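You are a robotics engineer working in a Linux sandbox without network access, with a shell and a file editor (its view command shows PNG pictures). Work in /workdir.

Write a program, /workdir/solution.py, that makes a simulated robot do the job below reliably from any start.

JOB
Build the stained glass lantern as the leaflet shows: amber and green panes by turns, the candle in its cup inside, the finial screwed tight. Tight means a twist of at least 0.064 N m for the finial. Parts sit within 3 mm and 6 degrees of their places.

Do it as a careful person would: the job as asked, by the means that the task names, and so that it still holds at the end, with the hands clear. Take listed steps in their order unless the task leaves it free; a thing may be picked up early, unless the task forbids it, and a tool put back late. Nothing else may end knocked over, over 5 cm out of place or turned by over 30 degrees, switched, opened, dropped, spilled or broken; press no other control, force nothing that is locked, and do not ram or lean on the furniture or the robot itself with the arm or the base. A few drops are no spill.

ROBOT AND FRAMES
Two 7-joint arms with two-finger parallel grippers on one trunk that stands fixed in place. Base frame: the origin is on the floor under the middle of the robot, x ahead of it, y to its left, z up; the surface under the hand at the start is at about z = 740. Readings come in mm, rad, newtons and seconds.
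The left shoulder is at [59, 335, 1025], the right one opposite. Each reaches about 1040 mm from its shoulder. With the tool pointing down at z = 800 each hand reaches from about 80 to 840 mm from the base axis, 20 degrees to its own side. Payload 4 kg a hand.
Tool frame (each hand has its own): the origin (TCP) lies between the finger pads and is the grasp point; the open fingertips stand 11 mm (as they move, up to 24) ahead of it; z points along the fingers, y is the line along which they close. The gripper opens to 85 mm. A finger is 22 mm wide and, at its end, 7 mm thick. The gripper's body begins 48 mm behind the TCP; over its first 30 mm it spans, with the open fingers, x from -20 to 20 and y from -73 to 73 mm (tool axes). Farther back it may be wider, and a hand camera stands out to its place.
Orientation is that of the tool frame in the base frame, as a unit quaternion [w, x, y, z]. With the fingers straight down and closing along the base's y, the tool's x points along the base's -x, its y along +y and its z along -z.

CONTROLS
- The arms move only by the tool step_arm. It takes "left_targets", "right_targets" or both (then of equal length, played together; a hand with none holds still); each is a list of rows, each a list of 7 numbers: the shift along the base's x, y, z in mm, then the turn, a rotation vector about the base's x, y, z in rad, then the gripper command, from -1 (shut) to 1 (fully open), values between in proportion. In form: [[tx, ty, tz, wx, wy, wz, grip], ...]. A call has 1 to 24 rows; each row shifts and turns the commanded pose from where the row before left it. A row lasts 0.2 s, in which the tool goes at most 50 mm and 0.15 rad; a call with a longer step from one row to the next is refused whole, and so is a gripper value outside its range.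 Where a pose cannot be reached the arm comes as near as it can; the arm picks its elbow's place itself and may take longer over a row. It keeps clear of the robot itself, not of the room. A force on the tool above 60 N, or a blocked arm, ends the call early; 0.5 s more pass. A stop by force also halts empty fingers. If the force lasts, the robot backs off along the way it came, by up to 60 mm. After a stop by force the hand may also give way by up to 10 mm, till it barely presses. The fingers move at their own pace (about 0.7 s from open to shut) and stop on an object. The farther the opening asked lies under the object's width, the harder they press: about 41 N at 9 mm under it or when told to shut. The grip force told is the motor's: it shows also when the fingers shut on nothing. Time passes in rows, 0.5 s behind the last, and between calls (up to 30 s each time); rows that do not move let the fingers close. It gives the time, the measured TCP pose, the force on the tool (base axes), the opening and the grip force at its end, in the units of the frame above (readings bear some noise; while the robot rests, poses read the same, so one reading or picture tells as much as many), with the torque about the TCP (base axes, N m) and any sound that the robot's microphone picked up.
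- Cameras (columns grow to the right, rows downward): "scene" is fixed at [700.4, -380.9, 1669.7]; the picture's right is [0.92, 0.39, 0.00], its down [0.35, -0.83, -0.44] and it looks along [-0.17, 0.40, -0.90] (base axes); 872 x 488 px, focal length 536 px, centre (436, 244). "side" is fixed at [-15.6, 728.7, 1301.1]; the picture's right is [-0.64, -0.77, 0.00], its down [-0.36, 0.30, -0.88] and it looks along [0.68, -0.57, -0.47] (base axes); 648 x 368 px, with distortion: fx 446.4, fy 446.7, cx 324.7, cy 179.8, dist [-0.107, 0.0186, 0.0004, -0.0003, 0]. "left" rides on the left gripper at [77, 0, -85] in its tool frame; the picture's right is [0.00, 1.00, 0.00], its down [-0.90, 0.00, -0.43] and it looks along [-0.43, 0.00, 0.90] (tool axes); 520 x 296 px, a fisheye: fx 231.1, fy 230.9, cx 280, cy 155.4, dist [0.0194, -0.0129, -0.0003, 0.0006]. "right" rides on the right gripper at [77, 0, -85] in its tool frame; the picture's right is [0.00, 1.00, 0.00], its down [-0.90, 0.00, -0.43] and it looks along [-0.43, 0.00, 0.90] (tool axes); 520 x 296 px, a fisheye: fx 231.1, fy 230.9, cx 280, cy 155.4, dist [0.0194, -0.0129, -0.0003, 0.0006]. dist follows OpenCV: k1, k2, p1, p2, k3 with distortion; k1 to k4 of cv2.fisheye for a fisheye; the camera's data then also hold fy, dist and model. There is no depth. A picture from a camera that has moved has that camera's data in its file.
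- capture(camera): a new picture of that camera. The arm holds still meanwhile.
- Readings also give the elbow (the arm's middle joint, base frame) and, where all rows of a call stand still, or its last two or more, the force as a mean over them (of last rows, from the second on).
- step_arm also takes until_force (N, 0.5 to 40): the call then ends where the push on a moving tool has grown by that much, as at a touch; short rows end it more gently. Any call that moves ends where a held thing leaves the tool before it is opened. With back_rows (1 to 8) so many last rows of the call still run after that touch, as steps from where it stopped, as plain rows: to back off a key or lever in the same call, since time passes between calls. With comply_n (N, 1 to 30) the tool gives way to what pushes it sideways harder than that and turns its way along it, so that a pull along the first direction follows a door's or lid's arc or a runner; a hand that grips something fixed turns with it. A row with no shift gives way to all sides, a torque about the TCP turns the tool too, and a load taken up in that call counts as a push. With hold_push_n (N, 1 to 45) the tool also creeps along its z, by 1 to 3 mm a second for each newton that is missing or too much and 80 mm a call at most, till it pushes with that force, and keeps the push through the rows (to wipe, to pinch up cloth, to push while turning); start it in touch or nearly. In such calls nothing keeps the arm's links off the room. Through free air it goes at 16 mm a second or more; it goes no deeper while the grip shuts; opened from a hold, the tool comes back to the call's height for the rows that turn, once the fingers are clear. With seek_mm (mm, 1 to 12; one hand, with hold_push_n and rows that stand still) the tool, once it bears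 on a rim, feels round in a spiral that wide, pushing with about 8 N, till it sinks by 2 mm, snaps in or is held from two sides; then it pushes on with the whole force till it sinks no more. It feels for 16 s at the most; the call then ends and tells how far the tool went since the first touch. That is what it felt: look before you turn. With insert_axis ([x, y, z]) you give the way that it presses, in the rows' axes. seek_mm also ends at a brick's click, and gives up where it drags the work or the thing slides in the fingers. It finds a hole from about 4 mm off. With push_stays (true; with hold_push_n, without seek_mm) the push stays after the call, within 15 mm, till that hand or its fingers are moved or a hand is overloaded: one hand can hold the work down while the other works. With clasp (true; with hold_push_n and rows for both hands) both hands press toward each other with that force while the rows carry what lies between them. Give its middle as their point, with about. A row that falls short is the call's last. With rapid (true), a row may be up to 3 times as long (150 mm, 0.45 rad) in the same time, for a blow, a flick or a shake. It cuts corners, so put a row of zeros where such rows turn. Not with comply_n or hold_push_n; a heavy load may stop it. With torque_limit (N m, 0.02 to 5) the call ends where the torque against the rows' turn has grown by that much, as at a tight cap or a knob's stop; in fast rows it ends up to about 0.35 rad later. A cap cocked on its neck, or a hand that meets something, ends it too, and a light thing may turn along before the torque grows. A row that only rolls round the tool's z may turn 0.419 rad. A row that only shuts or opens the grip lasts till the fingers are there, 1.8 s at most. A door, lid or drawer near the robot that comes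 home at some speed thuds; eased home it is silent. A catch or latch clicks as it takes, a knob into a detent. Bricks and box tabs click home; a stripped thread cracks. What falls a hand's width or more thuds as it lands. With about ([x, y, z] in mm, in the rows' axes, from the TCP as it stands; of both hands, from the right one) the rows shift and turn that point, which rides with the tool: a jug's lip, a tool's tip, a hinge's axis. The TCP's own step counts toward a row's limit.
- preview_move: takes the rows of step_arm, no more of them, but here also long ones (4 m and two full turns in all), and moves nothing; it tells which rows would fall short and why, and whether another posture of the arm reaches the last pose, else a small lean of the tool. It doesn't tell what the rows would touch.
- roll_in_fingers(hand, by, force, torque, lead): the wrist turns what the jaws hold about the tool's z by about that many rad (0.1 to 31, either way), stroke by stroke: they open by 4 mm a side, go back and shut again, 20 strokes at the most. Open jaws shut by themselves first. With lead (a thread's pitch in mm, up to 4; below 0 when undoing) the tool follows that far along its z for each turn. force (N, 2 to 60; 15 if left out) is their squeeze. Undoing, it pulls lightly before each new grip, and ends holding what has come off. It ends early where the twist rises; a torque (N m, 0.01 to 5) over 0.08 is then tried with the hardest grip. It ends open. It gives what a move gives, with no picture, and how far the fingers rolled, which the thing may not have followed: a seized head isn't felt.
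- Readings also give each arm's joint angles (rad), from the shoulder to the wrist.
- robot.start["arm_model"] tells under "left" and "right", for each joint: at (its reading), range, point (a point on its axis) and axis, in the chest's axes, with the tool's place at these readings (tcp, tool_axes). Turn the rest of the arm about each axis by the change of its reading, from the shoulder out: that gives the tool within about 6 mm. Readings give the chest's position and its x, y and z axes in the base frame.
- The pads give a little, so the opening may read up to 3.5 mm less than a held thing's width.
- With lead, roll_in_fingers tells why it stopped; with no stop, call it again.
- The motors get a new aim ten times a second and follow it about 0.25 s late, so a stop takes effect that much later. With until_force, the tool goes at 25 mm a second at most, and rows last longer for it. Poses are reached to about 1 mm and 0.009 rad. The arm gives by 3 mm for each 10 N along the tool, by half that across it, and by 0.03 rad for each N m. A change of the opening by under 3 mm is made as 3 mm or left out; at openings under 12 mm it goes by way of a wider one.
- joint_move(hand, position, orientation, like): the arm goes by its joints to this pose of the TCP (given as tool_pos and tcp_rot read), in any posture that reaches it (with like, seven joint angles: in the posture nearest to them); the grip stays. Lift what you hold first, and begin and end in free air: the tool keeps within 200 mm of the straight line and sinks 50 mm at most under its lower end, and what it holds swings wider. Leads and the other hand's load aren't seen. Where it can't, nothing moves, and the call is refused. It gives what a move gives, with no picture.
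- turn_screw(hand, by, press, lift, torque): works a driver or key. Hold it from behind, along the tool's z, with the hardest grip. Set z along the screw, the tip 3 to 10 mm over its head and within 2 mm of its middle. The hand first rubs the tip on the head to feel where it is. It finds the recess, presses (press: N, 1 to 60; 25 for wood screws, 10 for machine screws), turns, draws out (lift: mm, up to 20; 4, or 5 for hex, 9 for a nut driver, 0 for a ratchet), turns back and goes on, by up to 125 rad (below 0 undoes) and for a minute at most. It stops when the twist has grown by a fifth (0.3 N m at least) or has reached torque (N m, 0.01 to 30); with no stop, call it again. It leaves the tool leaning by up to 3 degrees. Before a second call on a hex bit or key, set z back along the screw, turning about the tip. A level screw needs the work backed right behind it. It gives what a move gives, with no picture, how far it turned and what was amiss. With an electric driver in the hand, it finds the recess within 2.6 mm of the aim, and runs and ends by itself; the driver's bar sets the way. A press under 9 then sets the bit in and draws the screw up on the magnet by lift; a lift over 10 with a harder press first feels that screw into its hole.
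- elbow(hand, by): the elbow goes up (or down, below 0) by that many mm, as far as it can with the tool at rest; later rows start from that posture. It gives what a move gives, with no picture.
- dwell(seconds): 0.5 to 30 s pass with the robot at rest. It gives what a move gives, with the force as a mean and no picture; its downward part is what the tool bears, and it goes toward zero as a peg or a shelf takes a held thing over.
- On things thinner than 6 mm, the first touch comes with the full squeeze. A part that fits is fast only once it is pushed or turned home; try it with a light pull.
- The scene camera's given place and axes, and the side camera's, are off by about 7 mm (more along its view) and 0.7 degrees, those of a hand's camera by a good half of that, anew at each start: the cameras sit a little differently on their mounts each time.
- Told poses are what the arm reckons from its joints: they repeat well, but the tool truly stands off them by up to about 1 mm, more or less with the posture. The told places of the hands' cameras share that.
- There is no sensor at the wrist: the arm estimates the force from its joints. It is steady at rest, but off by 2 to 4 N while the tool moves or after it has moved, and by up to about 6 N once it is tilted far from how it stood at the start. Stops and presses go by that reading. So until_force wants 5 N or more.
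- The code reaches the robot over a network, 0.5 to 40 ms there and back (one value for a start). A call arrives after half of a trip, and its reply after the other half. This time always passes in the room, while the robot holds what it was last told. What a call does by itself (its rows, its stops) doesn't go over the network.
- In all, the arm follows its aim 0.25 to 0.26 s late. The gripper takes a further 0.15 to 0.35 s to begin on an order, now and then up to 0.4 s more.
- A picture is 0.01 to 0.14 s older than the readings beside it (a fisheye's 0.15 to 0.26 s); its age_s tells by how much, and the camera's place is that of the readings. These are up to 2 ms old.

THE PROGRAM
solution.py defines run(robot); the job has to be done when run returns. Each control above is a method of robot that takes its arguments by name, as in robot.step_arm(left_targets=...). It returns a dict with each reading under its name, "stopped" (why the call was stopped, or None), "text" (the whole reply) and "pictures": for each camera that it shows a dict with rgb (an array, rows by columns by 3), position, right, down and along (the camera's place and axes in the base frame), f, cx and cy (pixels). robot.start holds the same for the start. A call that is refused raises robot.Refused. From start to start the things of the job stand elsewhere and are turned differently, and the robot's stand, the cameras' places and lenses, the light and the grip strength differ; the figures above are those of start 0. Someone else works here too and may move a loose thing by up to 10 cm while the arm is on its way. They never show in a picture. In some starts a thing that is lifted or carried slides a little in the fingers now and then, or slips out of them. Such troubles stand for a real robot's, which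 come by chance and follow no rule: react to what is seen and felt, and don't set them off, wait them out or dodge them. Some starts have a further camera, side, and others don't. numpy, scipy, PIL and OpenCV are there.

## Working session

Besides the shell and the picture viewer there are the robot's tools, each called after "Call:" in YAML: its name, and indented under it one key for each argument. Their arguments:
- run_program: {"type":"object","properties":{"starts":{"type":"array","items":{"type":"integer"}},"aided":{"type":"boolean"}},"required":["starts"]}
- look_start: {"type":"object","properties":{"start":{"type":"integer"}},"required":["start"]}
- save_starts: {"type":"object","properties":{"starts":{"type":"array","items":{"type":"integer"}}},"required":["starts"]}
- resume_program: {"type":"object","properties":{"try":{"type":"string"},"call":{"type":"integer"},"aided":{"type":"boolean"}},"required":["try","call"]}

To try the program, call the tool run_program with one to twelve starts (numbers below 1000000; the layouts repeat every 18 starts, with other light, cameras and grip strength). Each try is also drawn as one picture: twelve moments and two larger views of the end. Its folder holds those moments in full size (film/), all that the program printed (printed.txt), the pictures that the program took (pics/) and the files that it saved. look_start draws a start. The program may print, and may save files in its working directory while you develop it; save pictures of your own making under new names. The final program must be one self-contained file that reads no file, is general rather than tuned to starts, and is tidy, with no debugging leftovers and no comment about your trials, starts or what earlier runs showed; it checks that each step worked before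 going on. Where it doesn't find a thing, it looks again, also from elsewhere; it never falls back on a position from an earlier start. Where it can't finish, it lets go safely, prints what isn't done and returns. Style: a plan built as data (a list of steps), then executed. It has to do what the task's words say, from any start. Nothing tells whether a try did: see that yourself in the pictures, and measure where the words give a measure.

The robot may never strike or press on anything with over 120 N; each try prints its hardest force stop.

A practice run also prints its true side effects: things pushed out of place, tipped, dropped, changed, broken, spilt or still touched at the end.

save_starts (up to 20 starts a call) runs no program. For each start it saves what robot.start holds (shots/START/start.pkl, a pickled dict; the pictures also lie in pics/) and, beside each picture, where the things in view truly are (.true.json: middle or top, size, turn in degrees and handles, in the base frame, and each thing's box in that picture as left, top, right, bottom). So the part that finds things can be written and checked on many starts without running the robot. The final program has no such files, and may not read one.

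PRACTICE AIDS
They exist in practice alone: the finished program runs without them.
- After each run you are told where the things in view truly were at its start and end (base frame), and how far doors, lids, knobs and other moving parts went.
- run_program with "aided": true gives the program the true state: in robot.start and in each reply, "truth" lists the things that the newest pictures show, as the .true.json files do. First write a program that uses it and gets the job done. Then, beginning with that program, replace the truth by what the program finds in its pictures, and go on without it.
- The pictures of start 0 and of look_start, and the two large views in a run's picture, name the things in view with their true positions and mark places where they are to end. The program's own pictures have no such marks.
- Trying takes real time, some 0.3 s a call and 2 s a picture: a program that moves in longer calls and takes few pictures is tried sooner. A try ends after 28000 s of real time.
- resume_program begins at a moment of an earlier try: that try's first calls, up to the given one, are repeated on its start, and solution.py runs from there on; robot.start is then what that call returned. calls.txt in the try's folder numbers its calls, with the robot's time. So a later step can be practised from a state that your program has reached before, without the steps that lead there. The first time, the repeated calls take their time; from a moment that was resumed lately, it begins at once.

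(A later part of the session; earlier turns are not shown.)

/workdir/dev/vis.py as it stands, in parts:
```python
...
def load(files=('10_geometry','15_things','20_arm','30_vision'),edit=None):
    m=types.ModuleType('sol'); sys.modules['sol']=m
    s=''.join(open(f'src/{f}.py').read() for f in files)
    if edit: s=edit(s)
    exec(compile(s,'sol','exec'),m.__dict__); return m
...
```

Call:
run_program:
  starts: [0,1]
  aided: true

```text
start 0: the program ran to its end; ended at 677 s after 627 calls; force stops 0; side effects: none; picture: runs/018_start0/film.png
truly, at the start (base frame, mm): lantern frame middle [646.0, 88.0, 797.0], turned 85.0 degrees; candle cup middle [494.0, 74.0, 752.0], turned -109.0 degrees; lantern candle middle [682.0, -71.0, 761.0], turned -141.0 degrees; amber pane middle [589.0, 280.0, 798.0], turned -105.0 degrees; amber pane middle [636.0, 267.0, 798.0], turned -105.0 degrees; amber pane middle [682.0, 255.0, 798.0], turned -105.0 degrees; green pane middle [563.0, -201.0, 798.0], turned -117.0 degrees; green pane middle [606.0, -224.0, 798.0], turned -117.0 degrees; green pane middle [648.0, -246.0, 798.0], turned -117.0 degrees; lantern roof middle [519.0, 448.0, 778.0], turned 81.0 degrees; finial middle [725.0, -253.0, 752.0], turned 68.0 degrees; pane rack middle [634.0, 268.0, 754.0], turned -105.0 degrees; pane rack middle [604.0, -223.0, 754.0], turned -117.0 degrees
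truly, at the end (base frame, mm): lantern frame middle [561.0, -1.0, 797.0], turned 75.0 degrees; candle cup middle [561.0, -1.0, 786.0], turned -1.0 degrees; lantern candle middle [560.0, -1.0, 799.0], turned 5.0 degrees; amber pane middle [600.0, 39.0, 804.0], turned 135.0 degrees; amber pane middle [508.0, 14.0, 804.0], turned -104.0 degrees; amber pane middle [577.0, -55.0, 804.0], turned 16.0 degrees; green pane middle [545.0, 53.0, 804.0], turned 15.0 degrees; green pane middle [522.0, -40.0, 804.0], turned 135.0 degrees; green pane middle [615.0, -16.0, 804.0], turned -105.0 degrees; lantern roof middle [560.0, 0.0, 885.0], turned -105.0 degrees; finial middle [590.0, -380.0, 752.0], turned -38.0 degrees; pane rack middle [605.0, -223.0, 754.0], turned -117.0 degrees; pane rack middle [634.0, 268.0, 754.0], turned -105.0 degrees
[14] fit_round candle 37.0 | the left hand did not get to its goal
[14] recover | the left hand did not get to its goal (out of reach)
[16] fit_round candle 37.0 | the left hand did not get to its goal
[16] recover | the left hand did not get to its goal (out of reach)
[18] fit_round candle 37.0 | the left hand did not get to its goal
[18] recover | the left hand did not get to its goal (out of reach)
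[20] fit_round candle 37.0 | the left hand did not get to its goal
[20] recover | the left hand did not get to its goal (out of reach)
[30] fetch_frame | the left hand did not get to its goal
[30] recover | the left hand did not get to its goal (out of reach)
[32] fetch_frame | the left hand did not get to its goal
[32] recover | the left hand did not get to its goal (out of reach)
[34] fetch_frame | the left hand did not get to its goal
[34] recover | the left hand did not get to its goal (out of reach)
[36] fetch_frame | the left hand did not get to its goal
[36] recover | the left hand did not get to its goal (out of reach)
[72] screw_finial | there is no free place for the finial
[72] screw_finial | there is no free place for the finial
[72] screw_finial | there is no free place for the finial
[76] screw_finial | there is no free place for the finial
[76] screw_finial | there is no free place for the finial
[76] screw_finial | there is no free place for the finial
[80] screw_finial | there is no free place for the finial
[80] screw_finial | there is no free place for the finial
Not done: screw the finial tight; take the hands away

start 1: the program ran to its end; ended at 703 s after 418 calls; force stops 0; side effects: none; picture: runs/018_start1/film.png
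truly, at the start (base frame, mm): lantern frame middle [596.0, 2.0, 797.0], turned -167.0 degrees; candle cup middle [533.0, 147.0, 752.0], turned -143.0 degrees; lantern candle middle [443.0, 6.0, 761.0], turned 25.0 degrees; amber pane middle [502.0, 310.0, 798.0], turned -93.0 degrees; amber pane middle [550.0, 308.0, 798.0], turned -93.0 degrees; amber pane middle [598.0, 305.0, 798.0], turned -93.0 degrees; green pane middle [540.0, -159.0, 798.0], turned -95.0 degrees; green pane middle [588.0, -163.0, 798.0], turned -95.0 degrees; green pane middle [636.0, -167.0, 798.0], turned -95.0 degrees; lantern roof middle [693.0, 503.0, 778.0], turned 164.0 degrees; finial middle [450.0, -264.0, 752.0], turned 112.0 degrees; pane rack middle [548.0, 308.0, 754.0], turned -93.0 degrees; lantern leaflet middle [828.0, 173.0, 873.0], turned -85.0 degrees; pane rack middle [586.0, -163.0, 754.0], turned -95.0 degrees
truly, at the end (base frame, mm): lantern frame middle [561.0, -5.0, 797.0], turned -172.0 degrees; candle cup middle [561.0, -5.0, 786.0], turned -34.0 degrees; lantern candle middle [561.0, -5.0, 799.0], turned 131.0 degrees; amber pane middle [605.0, 29.0, 804.0], turned 128.0 degrees; amber pane middle [509.0, 15.0, 804.0], turned -112.0 degrees; amber pane middle [568.0, -61.0, 804.0], turned 8.0 degrees; green pane middle [554.0, 50.0, 804.0], turned 8.0 degrees; green pane middle [516.0, -40.0, 804.0], turned 128.0 degrees; green pane middle [612.0, -27.0, 804.0], turned -112.0 degrees; lantern roof middle [561.0, -5.0, 885.0], turned -53.0 degrees; finial middle [561.0, -5.0, 934.0], turned -136.0 degrees; pane rack middle [548.0, 308.0, 754.0], turned -93.0 degrees; pane rack middle [586.0, -163.0, 754.0], turned -95.0 degrees
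The lantern is built.
```

```bash
cd /workdir && cut -c1-190 runs/018_start0/notes.txt | head -120
```

```text
== survey t 0
[0] t=7 call=5 right look_from<survey w=85.2 [559.9, -99.2, 1039.6]
[1] t=11 call=8 right look_from<survey w=85.2 [559.8, -329.9, 1039.8]
[2] t=15 call=11 right look_from<survey w=85.2 [419.8, -329.6, 960.8]
[3] t=20 call=14 right look_from<survey w=85.2 [519.2, -199.9, 940.3]
[4] t=28 call=19 left look_from<survey w=85.2 [560.1, 120.0, 1039.7]
[5] t=32 call=22 left look_from<survey w=85.2 [580.1, 450.5, 1040.5]
[6] t=36 call=25 left look_from<survey w=85.2 [420.1, 399.3, 958.9]
[7] t=42 call=28 left look_from<survey w=85.2 [518.6, 249.8, 939.7]
   fit frame on_table OK [0.35, 0.85, 0.06] moved [645.2, 88.9, 740.0] err [-0.8, 0.9, 0.5] tilt 0/0.0
   fit roof on_table OK [0.94, 0.07] moved [518.3, 448.4, 740.0] err [-0.7, 0.4, -0.0] tilt 0/0.0
   fit rack on_table OK [0.84, 0.84, 0.85, 0.19, 0.26, 0.17] moved [634.3, 268.5, 740.0] err [0.3, 0.5, 0.0] tilt 0/0.0
   fit rack on_table OK [0.85, 0.17, 0.16, 0.26, 0.11, 0.13] moved [605.0, -221.0, 740.0] err [1.0, 2.0, 0.0] tilt 0/0.0
   fit cup on_table OK [0.24, 0.3, 0.9, 0.25, 0.24, 0.21] moved [493.1, 74.5, 740.0] err [-0.9, 0.5, 0.0] tilt 0/0.0
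   fit finial on_table OK [0.8, 0.29, 0.95, 0.95, 0.81, 0.95] moved [731.0, -230.5, 752.1] err [-2.5, 1.1, 0.1] tilt 89/90.0
   fit candle on_table OK [0.56, 0.67, 0.67, 0.56, 0.55, 0.95] moved [679.9, -70.6, 740.0] err [-2.1, 0.4, 0.0] tilt 0/0.0
== fit_round cup 34.0 t 42.2
[8] t=51 call=33 left grasp<take<pick<fit_round w=65.2 [493.3, 74.2, 903.5]
   fit cup on_table OK [0.75] moved [0.1, 0.2, -0.0] err [-0.7, 0.6, -0.0] tilt 0/0.0
[9] t=53 call=36 left grasp<take<pick<fit_round w=65.2 [493.4, 74.6, 815.3]
   fit cup on_table OK [0.66] moved [0.3, -0.1, 0.0] err [-0.4, 0.4, -0.0] tilt 0/0.0
[10] t=60 call=43 left grasp<take<pick<fit_round w=43.6 [493.9, 74.0, 770.7]
   fit cup on_table OK [0.7] moved [-0.4, 0.2, 0.0] err [-0.6, 0.1, 0.0] tilt 0/0.0
[11] t=68 call=49 left look_at_load<insert<fit_round w=43.6 [644.2, 88.4, 913.0]
   fit cup in_hand OK [0.66, 0.66, 0.17, 0.23] moved [-0.1, -0.2, -0.9] err [0.2, -0.2, -0.6] tilt 0/0.3
   fit frame on_table OK [0.93] moved [1.2, -0.5, 0.0] err [-0.5, -0.7, 0.5] tilt 0/0.0
   lower short -0.8
[12] t=83 call=60 left leave<fit_round w=56.8 [645.7, 87.7, 903.8]
   fit frame on_table OK [0.84] moved [-0.0, -0.0, 0.0] err [-0.5, -0.7, 0.5] tilt 0/0.0
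   fit cup in_seat OK [0.72, 0.64, 0.62] moved [0.4, 0.2, 0.9] err [-0.1, -0.6, 0.9] tilt 0/0.1
== fit_round candle 37.0 t 83.0
[13] t=89 call=65 left grasp<fetch_frame<pick<fit_round w=35.6 [641.1, 26.4, 904.1]
   fit frame on_table OK [0.9] moved [-0.3, 1.1, -0.0] err [-0.8, 0.4, 0.5] tilt 0/0.0
[14] t=96 call=72 left grasp<fetch_frame<pick<fit_round w=14.8 [641.5, 26.5, 854.2]
   fit frame on_table OK [0.88] moved [-0.5, 0.7, 0.0] err [-1.0, 0.5, 0.5] tilt 0/0.0
SETBACK the left hand did not get to its goal
== recover t 99.2
SETBACK the left hand did not get to its goal (out of reach)
== fit_round candle 37.0 t 102.9
[15] t=106 call=83 left grasp<fetch_frame<pick<fit_round w=35.6 [625.0, 15.0, 903.9]
   fit frame on_table OK [0.94] moved [5.0, -0.3, -0.0] err [-0.1, 0.7, 0.5] tilt 0/0.4
[16] t=112 call=88 left grasp<fetch_frame<pick<fit_round w=14.8 [625.1, 15.0, 854.0]
   fit frame on_table OK [0.92] moved [-0.3, 0.3, -0.0] err [-0.3, 0.7, 0.5] tilt 0/0.4
SETBACK the left hand did not get to its goal
== recover t 113.4
SETBACK the left hand did not get to its goal (out of reach)
== fit_round candle 37.0 t 116.8
[17] t=120 call=98 left grasp<fetch_frame<pick<fit_round w=35.6 [624.3, 15.6, 905.0]
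   fit frame on_table OK [0.92] moved [-0.5, -0.8, -0.0] err [-0.8, 0.1, 1.1] tilt 0/1.0
[18] t=127 call=105 left grasp<fetch_frame<pick<fit_round w=14.8 [623.7, 14.4, 853.6]
   fit frame on_table OK [0.93] moved [0.4, 0.0, -0.0] err [-0.5, 0.3, 1.1] tilt 0/1.0
SETBACK the left hand did not get to its goal
== recover t 128.5
SETBACK the left hand did not get to its goal (out of reach)
== put_down t 132.1
== fit_round candle 37.0 t 132.1
[19] t=135 call=115 left grasp<fetch_frame<pick<fit_round w=35.6 [624.0, 14.8, 907.1]
   fit frame on_table OK [0.9] moved [-0.2, -0.3, -0.0] err [-1.1, 0.1, 1.3] tilt 0/1.3
[20] t=143 call=122 left grasp<fetch_frame<pick<fit_round w=14.8 [623.8, 14.2, 854.0]
   fit frame on_table OK [0.86] moved [0.3, -0.1, -0.0] err [-0.9, 0.2, 1.3] tilt 0/1.3
SETBACK the left hand did not get to its goal
== recover t 144.2
SETBACK the left hand did not get to its goal (out of reach)
== fit_round candle 37.0 t 147.5
[21] t=151 call=132 left grasp<fetch_frame<pick<fit_round w=35.6 [623.8, 13.5, 906.7]
   fit frame on_table OK [0.86] moved [-0.2, 0.1, -0.0] err [-0.6, 0.1, 1.6] tilt 0/1.6
[22] t=157 call=138 left grasp<fetch_frame<pick<fit_round w=14.8 [623.4, 13.8, 852.7]
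   fit frame on_table OK [0.86] moved [-0.1, -0.4, -0.0] err [-0.6, -0.3, 1.6] tilt 0/1.6
[23] t=164 call=145 left fetch_frame<pick<fit_round w=36.0 [591.5, -9.3, 904.0]
   fit frame on_table OK [0.94] moved [8.3, 0.4, -0.0] err [-0.6, 0.5, 0.5] tilt 0/0.0
[24] t=178 call=153 right grasp<take<pick<fit_round w=58.4 [678.6, -69.9, 905.3]
   fit candle on_table OK [0.95] moved [2.6, 0.3, -0.0] err [0.6, 0.9, -0.0] tilt 0/0.0
[25] t=181 call=156 right grasp<take<pick<fit_round w=58.4 [682.8, -70.4, 830.1]
   fit candle on_table OK [0.83] moved [-0.1, -0.7, -0.0] err [0.5, 0.1, -0.0] tilt 0/0.0
[26] t=186 call=161 right grasp<take<pick<fit_round w=37.2 [681.8, -70.7, 786.2]
   fit candle on_table OK [0.79] moved [-0.1, -0.6, 0.0] err [-0.1, 0.0, 0.0] tilt 0/0.0
[27] t=194 call=167 right look_at_load<insert<fit_round w=37.2 [614.0, 56.3, 926.0]
   fit candle in_hand OK [0.86, 0.86, 0.39, 0.5] moved [-0.1, 1.0, -1.6] err [-0.1, 1.4, -1.8] tilt 0/0.1
   fit frame on_table OK [0.89] moved [-0.2, 0.8, -0.0] err [-0.9, 1.3, 0.5] tilt 0/0.0
   lower short -0.6
[28] t=209 call=176 right leave<fit_round w=50.0 [612.7, 55.7, 903.8]
   fit frame on_table OK [0.78] moved [0.1, -0.1, 0.0] err [-0.7, 1.2, 0.5] tilt 0/0.0
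   fit candle in_seat OK [0.88, 0.86, 0.89] moved [-0.7, 0.3, -1.9] err [-1.6, 1.5, -2.9] tilt 0/0.4
== fetch_frame t 209.1
[29] t=219 call=183 left grasp<fetch_frame w=36.0 [599.5, -2.7, 904.5]
   fit frame on_table OK [0.95] moved [0.1, -0.9, 0.0] err [-0.6, 0.4, 0.5] tilt 0/0.0
[30] t=226 call=188 left grasp<fetch_frame w=14.8 [598.9, -3.8, 853.8]
   fit frame on_table OK [0.9] moved [-0.2, 0.6, -0.0] err [-0.7, 0.7, 0.5] tilt 0/0.0
SETBACK the left hand did not get to its goal
== recover t 227.7
SETBACK the left hand did not get to its goal (out of reach)
== fetch_frame t 231.1
[31] t=234 call=198 left grasp<fetch_frame w=35.6 [589.5, -12.3, 905.5]
   fit frame on_table OK [0.93] moved [0.8, -0.5, -0.0] err [-0.3, 0.3, 1.2] tilt 0/0.6
[32] t=240 call=203 left grasp<fetch_frame w=14.8 [589.4, -13.2, 853.4]
   fit frame on_table OK [0.92] moved [0.2, 0.1, -0.0] err [-0.1, 0.1, 1.2] tilt 0/0.6
SETBACK the left hand did not get to its goal
== recover t 241.7
SETBACK the left hand did not get to its goal (out of reach)
== fetch_frame t 245.1
[33] t=249 call=213 left grasp<fetch_frame w=35.6 [588.8, -14.0, 906.2]
   fit frame on_table OK [0.9] moved [-0.1, 0.7, -0.0] err [-0.9, 0.5, 1.6] tilt 0/1.1
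[34] t=255 call=219 left grasp<fetch_frame w=14.8 [588.3, -13.5, 853.7]
   fit frame on_table OK [0.92] moved [0.1, 0.1, -0.0] err [-0.7, 0.2, 1.6] tilt 0/1.1
SETBACK the left hand did not get to its goal
== recover t 256.1
SETBACK the left hand did not get to its goal (out of reach)
== put_down t 259.5
== fetch_frame t 259.5
[35] t=263 call=229 left grasp<fetch_frame w=35.6 [588.8, -13.8, 907.2]
   fit frame on_table OK [0.86] moved [-0.2, 0.3, -0.0] err [-0.5, 0.4, 1.9] tilt 0/1.7
[36] t=270 call=235 left grasp<fetch_frame w=14.8 [587.8, -13.7, 854.4]
   fit frame on_table OK [0.85] moved [0.2, -0.5, -0.0] err [-0.3, -0.2, 1.9] tilt 0/1.7
SETBACK the left hand did not get to its goal
== recover t 270.7
SETBACK the left hand did not get to its goal (out of reach)
== fetch_frame t 274.1
[37] t=278 call=245 left grasp<fetch_frame w=35.6 [588.1, -14.7, 907.2]
   fit frame on_table OK [0.85] moved [-0.1, 0.5, -0.0] err [-0.7, -0.0, 2.2] tilt 0/1.9
[38] t=284 call=250 left grasp<fetch_frame w=14.8 [587.9, -13.9, 854.0]
```

```bash
cd /workdir && sed -n 68,84p runs/018_start0/calls.txt | cut -c1-250; grep -n "def fetch_frame" -A32 dev/base_job.py; ls runs/018_start0/pics | head -30 | tr '\n' ' '
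```

```text
68 91.5 s step_arm
69 94.4 s step_arm
70 95.8 s step_arm
71 96.5 s step_arm
72 96.5 s capture
73 97.5 s step_arm
74 99.2 s step_arm
75 99.9 s step_arm
76 101.7 s step_arm
77 102.9 s step_arm
78 103.5 s preview_move
79 104.2 s step_arm
80 104.9 s step_arm
81 105.6 s step_arm
82 106.3 s step_arm
83 106.4 s capture
84 107.3 s step_arm
220:    def fetch_frame(self, arms=None, radius=605):
221-        arms = arms or self.arms
222-        frame = self.things['frame']
223-        xs, ys = np.arange(390, 800, 5.0), np.arange(-200, 250, 5.0)
224-        grid = box(xs, ys, (self.table,))
225-        near = np.max([norm(grid[:, :2] - arm.shoulder[:2], axis=1) for arm in arms], axis=0) < radius
226-        room = gap(grid, self.others(frame, *self.fitted)) - 83
227-        start = norm(grid[:, :2] - place(frame.pose)[:2], axis=1).argmin()
228-        if near[start]: return
229-        todo, came = [(0.0, start, None)], {}
230-        while todo:
231-            cost, node, parent = heapq.heappop(todo)
232-            if node in came: continue
233-            came[node] = parent
234-            if near[node] and room[node] > 12: break
235-            for dx, dy in itertools.product((-1, 0, 1), repeat=2):
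236-                i, j = node // len(ys) + dx, node % len(ys) + dy
237-                if 0 <= i < len(xs) and 0 <= j < len(ys) and room[i * len(ys) + j] > min(room[start] - 1, 3):
238-                    heapq.heappush(todo, (cost + np.hypot(dx, dy) * (1 + max(20 - room[i * len(ys) + j], 0) / 4), i * len(ys) + j, node))
239-        else: raise Setback('no way for the frame')
240-        path = [node]
241-        while came[path[-1]] is not None: path.append(came[path[-1]])
242-        path = grid[path[::6][::-1], :2]
243-        print('drag', place(frame.pose), path.tolist())
244-        ahead = bearing(path[-1] - place(frame.pose)[:2]) - bearing(frame.pose[:3, 0])
245-        grips = [(abs(wrap(a - ahead)) / 5, turn_z(a) @ pointing_down(65, 0, 114, yaw)) for a in range(0, 360, 60) for yaw in (90, -90)]
246-        arm = self.take(frame, self.by_distance(frame), grips, 40, 14, lift=40)
247-        offset = place(arm.pose)[:2] - place(frame.pose)[:2]
248-        for point in path:
249-            if arm.feel([*(point + offset - place(arm.pose)[:2]), 0], step=5, force=15): raise Setback('the frame is stuck')
250-        self.see_held(arm, self.look(arm, 'dragged'))
251-        old = frame.pose
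252-        self.let_go(arm, 40)
000_left.json 000_left.png 000_right.json 000_right.png 000_scene.json 000_scene.png 000_side.json 000_side.png 006_right.json 006_right.png 009_right.json 009_right.png 013_right.json 013_right.png 017_right.json 017_right.png 023_left.json 023_left.png 027_left.json 027_left.png 031_left.json 031_left.png 035_left.json 035_left.png 041_left.json 041_left.png 045_left.json 045_left.png 053_left.json 053_left.png 
```

```bash
cd /workdir && cp solution.py tmp/sol_keep.py && cat > solution.py <<'E'
def run(robot):
    def show(r): print({k: r[k] for k in ('left_tool_pos','left_tcp_rot','left_wrist_force','left_wrist_torque','left_joint angles','left_elbow','stopped')}, [l for l in r['text'].split('\n') if not l.startswith(('left','right','chest','time'))])
    s = robot.start
    if 'left_tool_pos' in s: show(s)
    g = 2.5/42.5-1
    show(robot.step_arm(left_targets=[[0,0,0,0,0,0,g]]))
    show(robot.step_arm(left_targets=[[-2,-1,0,0,0,0,g]], until_force=15))
    show(robot.step_arm(left_targets=[[-4,-3,0,0,0,0,g]]*4, until_force=15))
    show(robot.step_arm(left_targets=[[-4,-3,0,0,0,0,g]]*4, until_force=15))
    show(robot.step_arm(left_targets=[[0,0,0,0,0,0,-0.16]]))
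    show(robot.step_arm(left_targets=[[0,0,10,0,0,0,-0.16]]*3))
E
```

```text
(no output)
```

Call:
resume_program:
  try: "018_start0"
  call: 72

```text
start 0: the program ran to its end; ended at 104 s after 6 calls; force stops 0; side effects: none; picture: runs/019_start0/film.png
truly, at the start (base frame, mm): lantern frame middle [646.0, 88.0, 797.0], turned 85.0 degrees; candle cup middle [494.0, 74.0, 752.0], turned -109.0 degrees; lantern candle middle [682.0, -71.0, 761.0], turned -141.0 degrees; amber pane middle [589.0, 280.0, 798.0], turned -105.0 degrees; amber pane middle [636.0, 267.0, 798.0], turned -105.0 degrees; amber pane middle [682.0, 255.0, 798.0], turned -105.0 degrees; green pane middle [563.0, -201.0, 798.0], turned -117.0 degrees; green pane middle [606.0, -224.0, 798.0], turned -117.0 degrees; green pane middle [648.0, -246.0, 798.0], turned -117.0 degrees; lantern roof middle [519.0, 448.0, 778.0], turned 81.0 degrees; finial middle [725.0, -253.0, 752.0], turned 68.0 degrees; pane rack middle [634.0, 268.0, 754.0], turned -105.0 degrees; pane rack middle [604.0, -223.0, 754.0], turned -117.0 degrees
truly, at the end (base frame, mm): lantern frame middle [626.0, 67.0, 797.0], turned 76.0 degrees; candle cup middle [627.0, 68.0, 786.0], turned -1.0 degrees; lantern candle middle [682.0, -71.0, 761.0], turned -141.0 degrees; amber pane middle [589.0, 280.0, 798.0], turned -105.0 degrees; amber pane middle [636.0, 267.0, 798.0], turned -105.0 degrees; amber pane middle [682.0, 255.0, 798.0], turned -105.0 degrees; green pane middle [563.0, -201.0, 798.0], turned -117.0 degrees; green pane middle [606.0, -224.0, 798.0], turned -117.0 degrees; green pane middle [648.0, -246.0, 798.0], turned -117.0 degrees; lantern roof middle [519.0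, 448.0, 778.0], turned 81.0 degrees; finial middle [725.0, -253.0, 752.0], turned 68.0 degrees; pane rack middle [604.0, -223.0, 754.0], turned -117.0 degrees; pane rack middle [634.0, 268.0, 754.0], turned -105.0 degrees; lantern leaflet middle [901.0, -72.0, 873.0], turned -89.0 degrees
{'left_tool_pos': [641.5, 26.3, 854.3], 'left_tcp_rot': [0.002, -0.217, 0.976, 0.0], 'left_wrist_force': [-0.4, -2.2, 1.7], 'left_wrist_torque': [0.21, 0.14, 0.07], 'left_joint angles': [0.316, 1.047, -0.478, 0.846, 0.426, 1.323, 2.023], 'left_elbow': [407.1, 223.1, 1238.1], 'stopped': None} ['taken']
{'left_tool_pos': [641.5, 26.3, 854.3], 'left_tcp_rot': [0.001, -0.217, 0.976, -0.001], 'left_wrist_force': [-0.4, -2.4, 2.0], 'left_wrist_torque': [0.21, 0.19, 0.02], 'left_joint angles': [0.316, 1.047, -0.478, 0.846, 0.426, 1.323, 2.025], 'left_elbow': [407.1, 223.1, 1238.1], 'stopped': None} []
{'left_tool_pos': [641.3, 26.3, 854.3], 'left_tcp_rot': [0.003, -0.217, 0.976, 0.0], 'left_wrist_force': [3.6, -3.4, 0.8], 'left_wrist_torque': [0.13, 0.13, -0.05], 'left_joint angles': [0.316, 1.044, -0.478, 0.853, 0.426, 1.318, 2.021], 'left_elbow': [406.1, 223.0, 1238.8], 'stopped': None} []
{'left_tool_pos': [626.2, 17.5, 853.9], 'left_tcp_rot': [0.005, -0.215, 0.977, 0.002], 'left_wrist_force': [4.5, -0.4, -0.2], 'left_wrist_torque': [0.34, 0.2, -0.35], 'left_joint angles': [0.332, 1.019, -0.476, 0.911, 0.429, 1.288, 1.986], 'left_elbow': [399.0, 218.8, 1248.2], 'stopped': None} []
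{'left_tool_pos': [610.4, 6.1, 853.3], 'left_tcp_rot': [0.004, -0.216, 0.976, 0.004], 'left_wrist_force': [6.0, 2.1, -0.2], 'left_wrist_torque': [0.33, 0.35, -0.24], 'left_joint angles': [0.353, 1.002, -0.476, 0.953, 0.428, 1.269, 1.948], 'left_elbow': [392.9, 213.9, 1253.9], 'stopped': None} []
{'left_tool_pos': [610.4, 6.1, 853.3], 'left_tcp_rot': [0.005, -0.215, 0.977, 0.003], 'left_wrist_force': [1.5, -0.6, 0.0], 'left_wrist_torque': [0.26, 0.42, 0.02], 'left_joint angles': [0.353, 1.002, -0.476, 0.955, 0.428, 1.267, 1.95], 'left_elbow': [392.9, 213.9, 1253.9], 'stopped': None} []
{'left_tool_pos': [606.4, 1.6, 884.4], 'left_tcp_rot': [0.0, -0.219, 0.976, 0.002], 'left_wrist_force': [-0.9, -0.7, -1.7], 'left_wrist_torque': [0.16, 0.03, -0.04], 'left_joint angles': [0.361, 0.974, -0.485, 0.906, 0.41, 1.344, 1.951], 'left_elbow': [386.1, 213.0, 1263.0], 'stopped': None} []
```

```bash
cd /workdir && cp tmp/sol_keep.py solution.py; awk '/fetch_frame<|== fit_pane amber 0/{f=1} f' runs/018_start0/notes.txt | awk '/== fit_pane amber 0/{g=1} g' | cut -c1-170 | grep -v "on_table OK" | head -130
```

```text
== fit_pane amber 0 t 292.6
[40] t=299 call=263 left grasp<take<pick<fit_pane w=72.4 [588.4, 281.0, 903.9]
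   fit amber in_slot OK [0.53, 0.53, 0.54] moved [-0.6, -0.0, -0.0] err [0.7, -0.7, -0.0] tilt 2/1.9
[41] t=307 call=270 left grasp<take<pick<fit_pane w=56.0 [591.2, 278.7, 850.8]
   fit amber in_slot OK [0.82, 0.82, 0.82] moved [-0.1, -0.4, -0.0] err [0.9, -0.4, -0.1] tilt 2/2.3
[42] t=314 call=276 left look_at_load<insert<fit_pane w=56.0 [601.9, 40.6, 982.2]
   fit amber in_hand OK [0.9, 0.91, 0.62, 0.53] moved [0.9, 0.9, -0.2] err [-0.6, -0.1, 0.2] tilt 0/1.0
[43] t=324 call=284 left leave<fit_pane w=64.8 [601.0, 41.1, 907.0]
   fit amber in_seat OK [0.83, 0.84, 0.8] moved [0.2, 0.3, 0.9] err [-0.7, 0.5, 0.9] tilt 0/0.7
== fit_pane amber 2 t 324.3
[44] t=330 call=289 left grasp<take<pick<fit_pane w=72.0 [636.1, 267.5, 904.6]
   fit amber in_slot OK [0.74, 0.75, 0.75] moved [-0.4, 0.0, -0.0] err [0.1, -0.1, -0.0] tilt 2/2.4
[45] t=336 call=294 left grasp<take<pick<fit_pane w=56.0 [638.1, 265.6, 850.3]
   fit amber in_slot OK [0.83, 0.84, 0.83] moved [0.4, -0.7, -0.0] err [0.2, -0.4, -0.1] tilt 2/2.2
[46] t=341 call=300 left look_at_load<insert<fit_pane w=56.0 [505.9, 14.2, 981.7]
   fit amber in_hand OK [0.92, 0.92, 0.54, 0.53] moved [-0.6, 0.5, -0.8] err [0.5, -0.2, -0.5] tilt 0/0.6
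[47] t=351 call=307 left leave<fit_pane w=64.8 [507.1, 13.9, 907.2]
   fit amber in_seat OK [0.77, 0.76, 0.76] moved [0.3, 0.4, 0.1] err [-0.3, -0.7, 0.1] tilt 0/0.2
== fit_pane amber 4 t 351.2
[48] t=355 call=312 left grasp<take<pick<fit_pane w=72.0 [680.9, 255.5, 904.4]
   fit amber in_slot OK [0.91, 0.67, 0.93] moved [-0.1, -0.0, -0.0] err [0.2, -0.6, -0.1] tilt 2/2.3
[49] t=362 call=318 left grasp<take<pick<fit_pane w=56.0 [684.1, 253.6, 850.2]
   fit amber in_slot OK [0.89, 0.54, 0.9] moved [-0.5, -0.6, 0.0] err [0.3, -0.6, -0.1] tilt 2/3.1
[50] t=369 call=324 left look_at_load<insert<fit_pane w=56.0 [575.7, -56.6, 983.2]
   fit amber in_hand OK [0.83, 0.85, 0.67, 0.69] moved [0.1, -0.5, 0.1] err [0.2, 1.6, 0.0] tilt 1/0.3
[51] t=379 call=331 left leave<fit_pane w=64.8 [574.9, -55.4, 906.0]
   fit amber in_seat OK [0.8, 0.76, 0.77] moved [0.5, -0.0, 1.6] err [-0.2, 1.8, 1.6] tilt 0/0.8
== fit_pane green 1 t 379.1
[52] t=392 call=339 right grasp<take<pick<fit_pane w=72.0 [560.9, -199.5, 905.0]
   fit green in_slot OK [0.93, 0.94, 0.92] moved [0.3, -0.1, -0.0] err [0.5, 0.4, -0.0] tilt 2/1.5
[53] t=399 call=346 right grasp<take<pick<fit_pane w=56.0 [564.5, -201.9, 849.7]
   fit green in_slot OK [0.93, 0.93, 0.93] moved [0.4, 0.6, -0.0] err [0.4, 0.4, -0.0] tilt 2/1.4
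[54] t=410 call=353 right look_at_load<insert<fit_pane w=56.0 [547.1, 56.4, 980.3]
   fit green in_hand OK [0.91, 0.92, 0.58, 0.57] moved [1.7, 0.8, 0.8] err [0.8, 0.7, 0.3] tilt 1/0.7
[55] t=421 call=362 right leave<fit_pane w=64.8 [547.0, 54.6, 906.1]
   fit green in_seat OK [0.84, 0.83, 0.86] moved [-0.3, -0.2, -0.3] err [1.3, 2.0, -0.3] tilt 0/0.5
== fit_pane green 3 t 420.9
[56] t=430 call=368 right grasp<take<pick<fit_pane w=72.0 [605.2, -220.8, 904.1]
   fit green in_slot OK [0.89, 0.9, 0.89] moved [-0.4, 0.1, 0.0] err [0.4, 1.0, -0.0] tilt 2/1.3
[57] t=437 call=375 right grasp<take<pick<fit_pane w=56.0 [607.4, -223.1, 849.3]
   fit green in_slot OK [0.92, 0.92, 0.94] moved [0.0, 0.8, 0.0] err [0.4, 1.2, -0.0] tilt 2/1.0
[58] t=444 call=381 right look_at_load<insert<fit_pane w=56.0 [522.0, -38.9, 980.1]
   fit green in_hand OK [0.98, 0.98, 0.62, 0.53] moved [-1.2, 1.7, -1.7] err [-0.2, 1.2, -1.9] tilt 1/0.8
[59] t=455 call=390 right leave<fit_pane w=64.8 [520.9, -39.2, 907.7]
   fit green in_seat OK [0.85, 0.89, 0.91] moved [0.2, 0.4, -0.7] err [-0.8, 0.6, -0.7] tilt 0/0.3
== fit_pane green 5 t 455.3
[60] t=461 call=395 right grasp<take<pick<fit_pane w=72.0 [648.3, -245.2, 903.6]
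   fit green in_slot OK [0.91, 0.91, 0.9] moved [-0.2, -0.0, 0.0] err [-0.1, 0.9, -0.0] tilt 2/1.4
[61] t=468 call=402 right grasp<take<pick<fit_pane w=56.0 [650.6, -244.9, 851.3]
   fit green in_slot OK [0.9, 0.9, 0.89] moved [0.4, 0.5, -0.0] err [0.5, 0.5, -0.0] tilt 2/1.0
[62] t=473 call=408 right look_at_load<insert<fit_pane w=56.0 [614.9, -15.2, 982.1]
   fit green in_hand OK [0.96, 0.97, 0.62, 0.61] moved [-0.2, -0.2, -1.0] err [0.9, 0.3, -1.2] tilt 1/0.6
[63] t=484 call=416 right leave<fit_pane w=64.8 [615.3, -15.0, 907.0]
   fit green in_seat OK [0.95, 0.94, 0.94] moved [0.4, -0.6, 0.3] err [0.6, 0.9, 0.3] tilt 0/1.1
== fit_roof t 483.7
[64] t=498 call=424 left grasp<take<pick<fit_roof w=52.8 [519.7, 447.6, 905.6]
[65] t=499 call=427 left grasp<take<pick<fit_roof w=52.8 [518.3, 449.5, 853.7]
[66] t=505 call=432 left grasp<take<pick<fit_roof w=31.6 [517.9, 447.8, 808.2]
[67] t=514 call=438 left look_at_load<insert<fit_roof w=31.6 [657.4, 164.9, 947.9]
   fit roof in_hand OK [0.92, 0.92, 0.9, 0.52] moved [0.2, -0.2, -0.2] err [0.2, -1.1, -0.5] tilt 0/0.6
[68] t=516 call=441 left look_at_load<insert<fit_roof w=31.6 [560.2, -0.4, 950.0]
   fit roof in_hand OK [0.9, 0.9, 0.9, 0.5] moved [0.4, -0.2, 0.0] err [0.7, -0.8, -0.3] tilt 1/0.2
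   lower short -0.3
[69] t=526 call=450 left leave<fit_roof w=43.6 [559.6, 0.8, 971.6]
   fit frame on_table FAIL [0.0] moved [0.0, 0.0, 0.0] err [-0.4, -0.2, 0.5] tilt 0/0.0
   fit roof in_seat OK [0.88, 0.87, 0.87] moved [0.2, 0.9, -0.1] err [1.1, -0.7, -0.1] tilt 0/0.7
== screw_finial t 525.7
[70] t=539 call=466 right grasp<take<stand_up<pick w=46.0 [725.5, -248.0, 971.2]
[71] t=542 call=469 right grasp<take<stand_up<pick w=46.0 [726.5, -247.5, 811.6]
[72] t=549 call=476 right grasp<take<stand_up<pick w=24.8 [727.0, -248.4, 767.4]
SETBACK there is no free place for the finial
== recover t 552.1
== screw_finial t 553.5
SETBACK there is no free place for the finial
== recover t 553.5
== screw_finial t 555.4
SETBACK there is no free place for the finial
== recover t 555.4
== put_down t 557.3
[73] t=561 call=504 right look_at_load<set_down<carry_to<put_aside w=24.8 [593.5, -377.2, 975.7]
   fit finial in_hand OK [0.88, 0.89, 0.08, 0.26] moved [0.4, 0.3, -0.2] err [0.5, 0.7, -0.6] tilt 89/89.7
   lower short -0.2
== screw_finial t 570.8
[74] t=589 call=528 right grasp<take<stand_up<pick w=45.2 [592.5, -377.4, 971.5]
[75] t=592 call=531 right grasp<take<stand_up<pick w=45.2 [596.0, -380.2, 812.2]
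[76] t=598 call=537 right grasp<take<stand_up<pick w=24.8 [596.3, -381.4, 767.6]
SETBACK there is no free place for the finial
== recover t 601.2
== screw_finial t 602.7
SETBACK there is no free place for the finial
== recover t 602.7
== screw_finial t 604.5
SETBACK there is no free place for the finial
== recover t 604.5
== put_down t 606.5
[77] t=608 call=565 right look_at_load<set_down<carry_to<put_aside w=24.8 [593.1, -377.2, 976.0]
   fit finial in_hand OK [0.83, 0.83, 0.06, 0.24] moved [0.8, 0.1, -0.5] err [-0.1, 0.1, -0.8] tilt 88/89.6
   lower short -0.3
== screw_finial t 618.0
[78] t=638 call=589 right grasp<take<stand_up<pick w=44.8 [591.7, -377.3, 972.1]
[79] t=641 call=592 right grasp<take<stand_up<pick w=44.8 [591.9, -375.7, 811.4]
[80] t=648 call=599 right grasp<take<stand_up<pick w=24.8 [592.2, -375.7, 766.3]
SETBACK there is no free place for the finial
== recover t 651.6
== screw_finial t 653.0
SETBACK there is no free place for the finial
== recover t 653.0
== put_down t 654.9
[81] t=656 call=617 right look_at_load<set_down<carry_to<put_aside w=24.8 [593.6, -376.1, 974.3]
   fit finial in_hand OK [0.79, 0.78, 0.02, 0.24] moved [0.5, 0.4, -0.3] err [-0.5, -0.0, -1.1] tilt 88/89.7
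   lower short -0.3
== clear_hands t 667.4
```

```bash
cd /workdir && grep -il "wall" runs/*/printed.txt runs/*/calls.txt dev/*.py 2>/dev/null | head; grep -h "blocked\|force on the tool" runs/*/printed.txt | cut -c1-300 | head; python - <<'E'
import json,glob,pickle
import numpy as np
rows=[]
for d in sorted(glob.glob('shots/*'), key=lambda s:int(s.split('/')[1])):
    n=int(d.split('/')[1])
    if n>=18: continue
    T={}
    for f in glob.glob(d+'/pics/*.true.json'):
        j=json.load(open(f))
        L=j if isinstance(j,list) else j.get('things',j)
        for t in L: T[t['name']]=t
    s=''
    for k in ('finial','lantern frame','candle cup','lantern candle'):
        t=T.get(k)
        s+=' | %s %s y%s t%s'%(k[-6:], np.round(t['centre'][:2]).astype(int).tolist(), t.get('turn', t.get('yaw')), t.get('tilt')) if t else ' | -'
    print(n,s)
E
```

```text
STOPPED stopped in row 3 (right hand): the arm was blocked (upper arm on something outside); the commanded pose is now the measured one
   >> ["stopped in row 13 (left hand): the force on the tool changed by as much as was asked; the commanded pose now lies on the row's line, as far along as the tool got"]
   >> ["stopped in row 11 (left hand): the force on the tool changed by as much as was asked; the commanded pose now lies on the row's line, as far along as the tool got"]
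   >> ["stopped in row 10 (left hand): the force on the tool changed by as much as was asked; the commanded pose now lies on the row's line, as far along as the tool got"]
   >> ["stopped in row 8 (left hand): the force on the tool changed by as much as was asked; the commanded pose now lies on the row's line, as far along as the tool got"]
   >> ["stopped in row 20 (left hand): the force on the tool changed by as much as was asked; the commanded pose now lies on the row's line, as far along as the tool got"]
   >> ['stopped in row 3 (left hand): the force on the tool passed its limit at 116 N (the readings are from after the stop); the commanded pose is now the measured one']
   >> ["stopped in row 3 (left hand): the force on the tool changed by as much as was asked; the commanded pose now lies on the row's line, as far along as the tool got"]
   >> ["stopped in row 5 (left hand): the force on the tool changed by as much as was asked; the commanded pose now lies on the row's line, as far along as the tool got"]
0  | finial [725, -253] y68.0 t89 |  frame [646, 88] y85.0 t0 | le cup [494, 74] y-109.0 t0 | candle [682, -71] y-141.0 t0
1  | finial [450, -264] y112.0 t89 |  frame [596, 2] y-167.0 t0 | le cup [533, 147] y-143.0 t0 | candle [443, 6] y25.0 t0
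2  | finial [639, -335] y97.0 t89 |  frame [574, -26] y105.0 t0 | le cup [411, 65] y-12.0 t0 | candle [402, -46] y102.0 t0
3  | finial [596, -449] y150.0 t89 |  frame [669, 61] y148.0 t0 | le cup [424, 29] y-128.0 t0 | candle [511, -150] y168.0 t0
4  | finial [341, -203] y147.0 t89 |  frame [604, 61] y105.0 t0 | le cup [420, 265] y-128.0 t0 | candle [416, 123] y-51.0 t0
5  | finial [567, -397] y-1.0 t89 |  frame [411, 4] y-166.0 t0 | le cup [464, 163] y86.0 t0 | candle [572, -86] y-128.0 t0
6  | finial [383, -220] y38.0 t89 |  frame [628, 48] y-71.0 t0 | le cup [445, 167] y46.0 t0 | candle [431, 0] y-62.0 t0
7  | finial [663, -76] y-47.0 t89 |  frame [692, 116] y109.0 t0 | le cup [527, 135] y-14.0 t0 | candle [463, 159] y-173.0 t0
8  | finial [538, -284] y-61.0 t89 |  frame [681, 66] y48.0 t0 | le cup [508, 175] y123.0 t0 | candle [418, 62] y-80.0 t0
9  | finial [630, -354] y-10.0 t89 |  frame [631, 52] y-115.0 t0 | le cup [398, 152] y140.0 t0 | candle [436, -34] y116.0 t0
10  | finial [407, -166] y-41.0 t89 |  frame [602, 46] y95.0 t0 | le cup [454, 194] y26.0 t0 | candle [443, -63] y121.0 t0
11  | finial [636, -278] y-79.0 t89 |  frame [696, -11] y87.0 t0 | le cup [461, -39] y-143.0 t0 | candle [531, -126] y-92.0 t0
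12  | finial [636, -305] y97.0 t89 |  frame [614, 42] y-89.0 t0 | le cup [585, 211] y-161.0 t0 | candle [437, -53] y178.0 t0
13  | finial [628, -222] y148.0 t89 |  frame [619, 18] y-36.0 t0 | le cup [478, 190] y25.0 t0 | candle [424, 31] y81.0 t0
14  | finial [618, -276] y153.0 t89 |  frame [623, 101] y-48.0 t0 | le cup [381, 183] y2.0 t0 | candle [384, 40] y-80.0 t0
15  | finial [728, -248] y-22.0 t89 |  frame [725, 27] y121.0 t0 | le cup [506, 107] y111.0 t0 | candle [495, -67] y-121.0 t0
16  | finial [525, -265] y-163.0 t89 |  frame [619, 67] y27.0 t0 | le cup [351, 71] y-124.0 t0 | candle [434, -29] y-161.0 t0
17  | finial [563, -240] y-49.0 t89 |  frame [644, 65] y-162.0 t0 | le cup [434, 60] y60.0 t0 | candle [493, -232] y-27.0 t0
```

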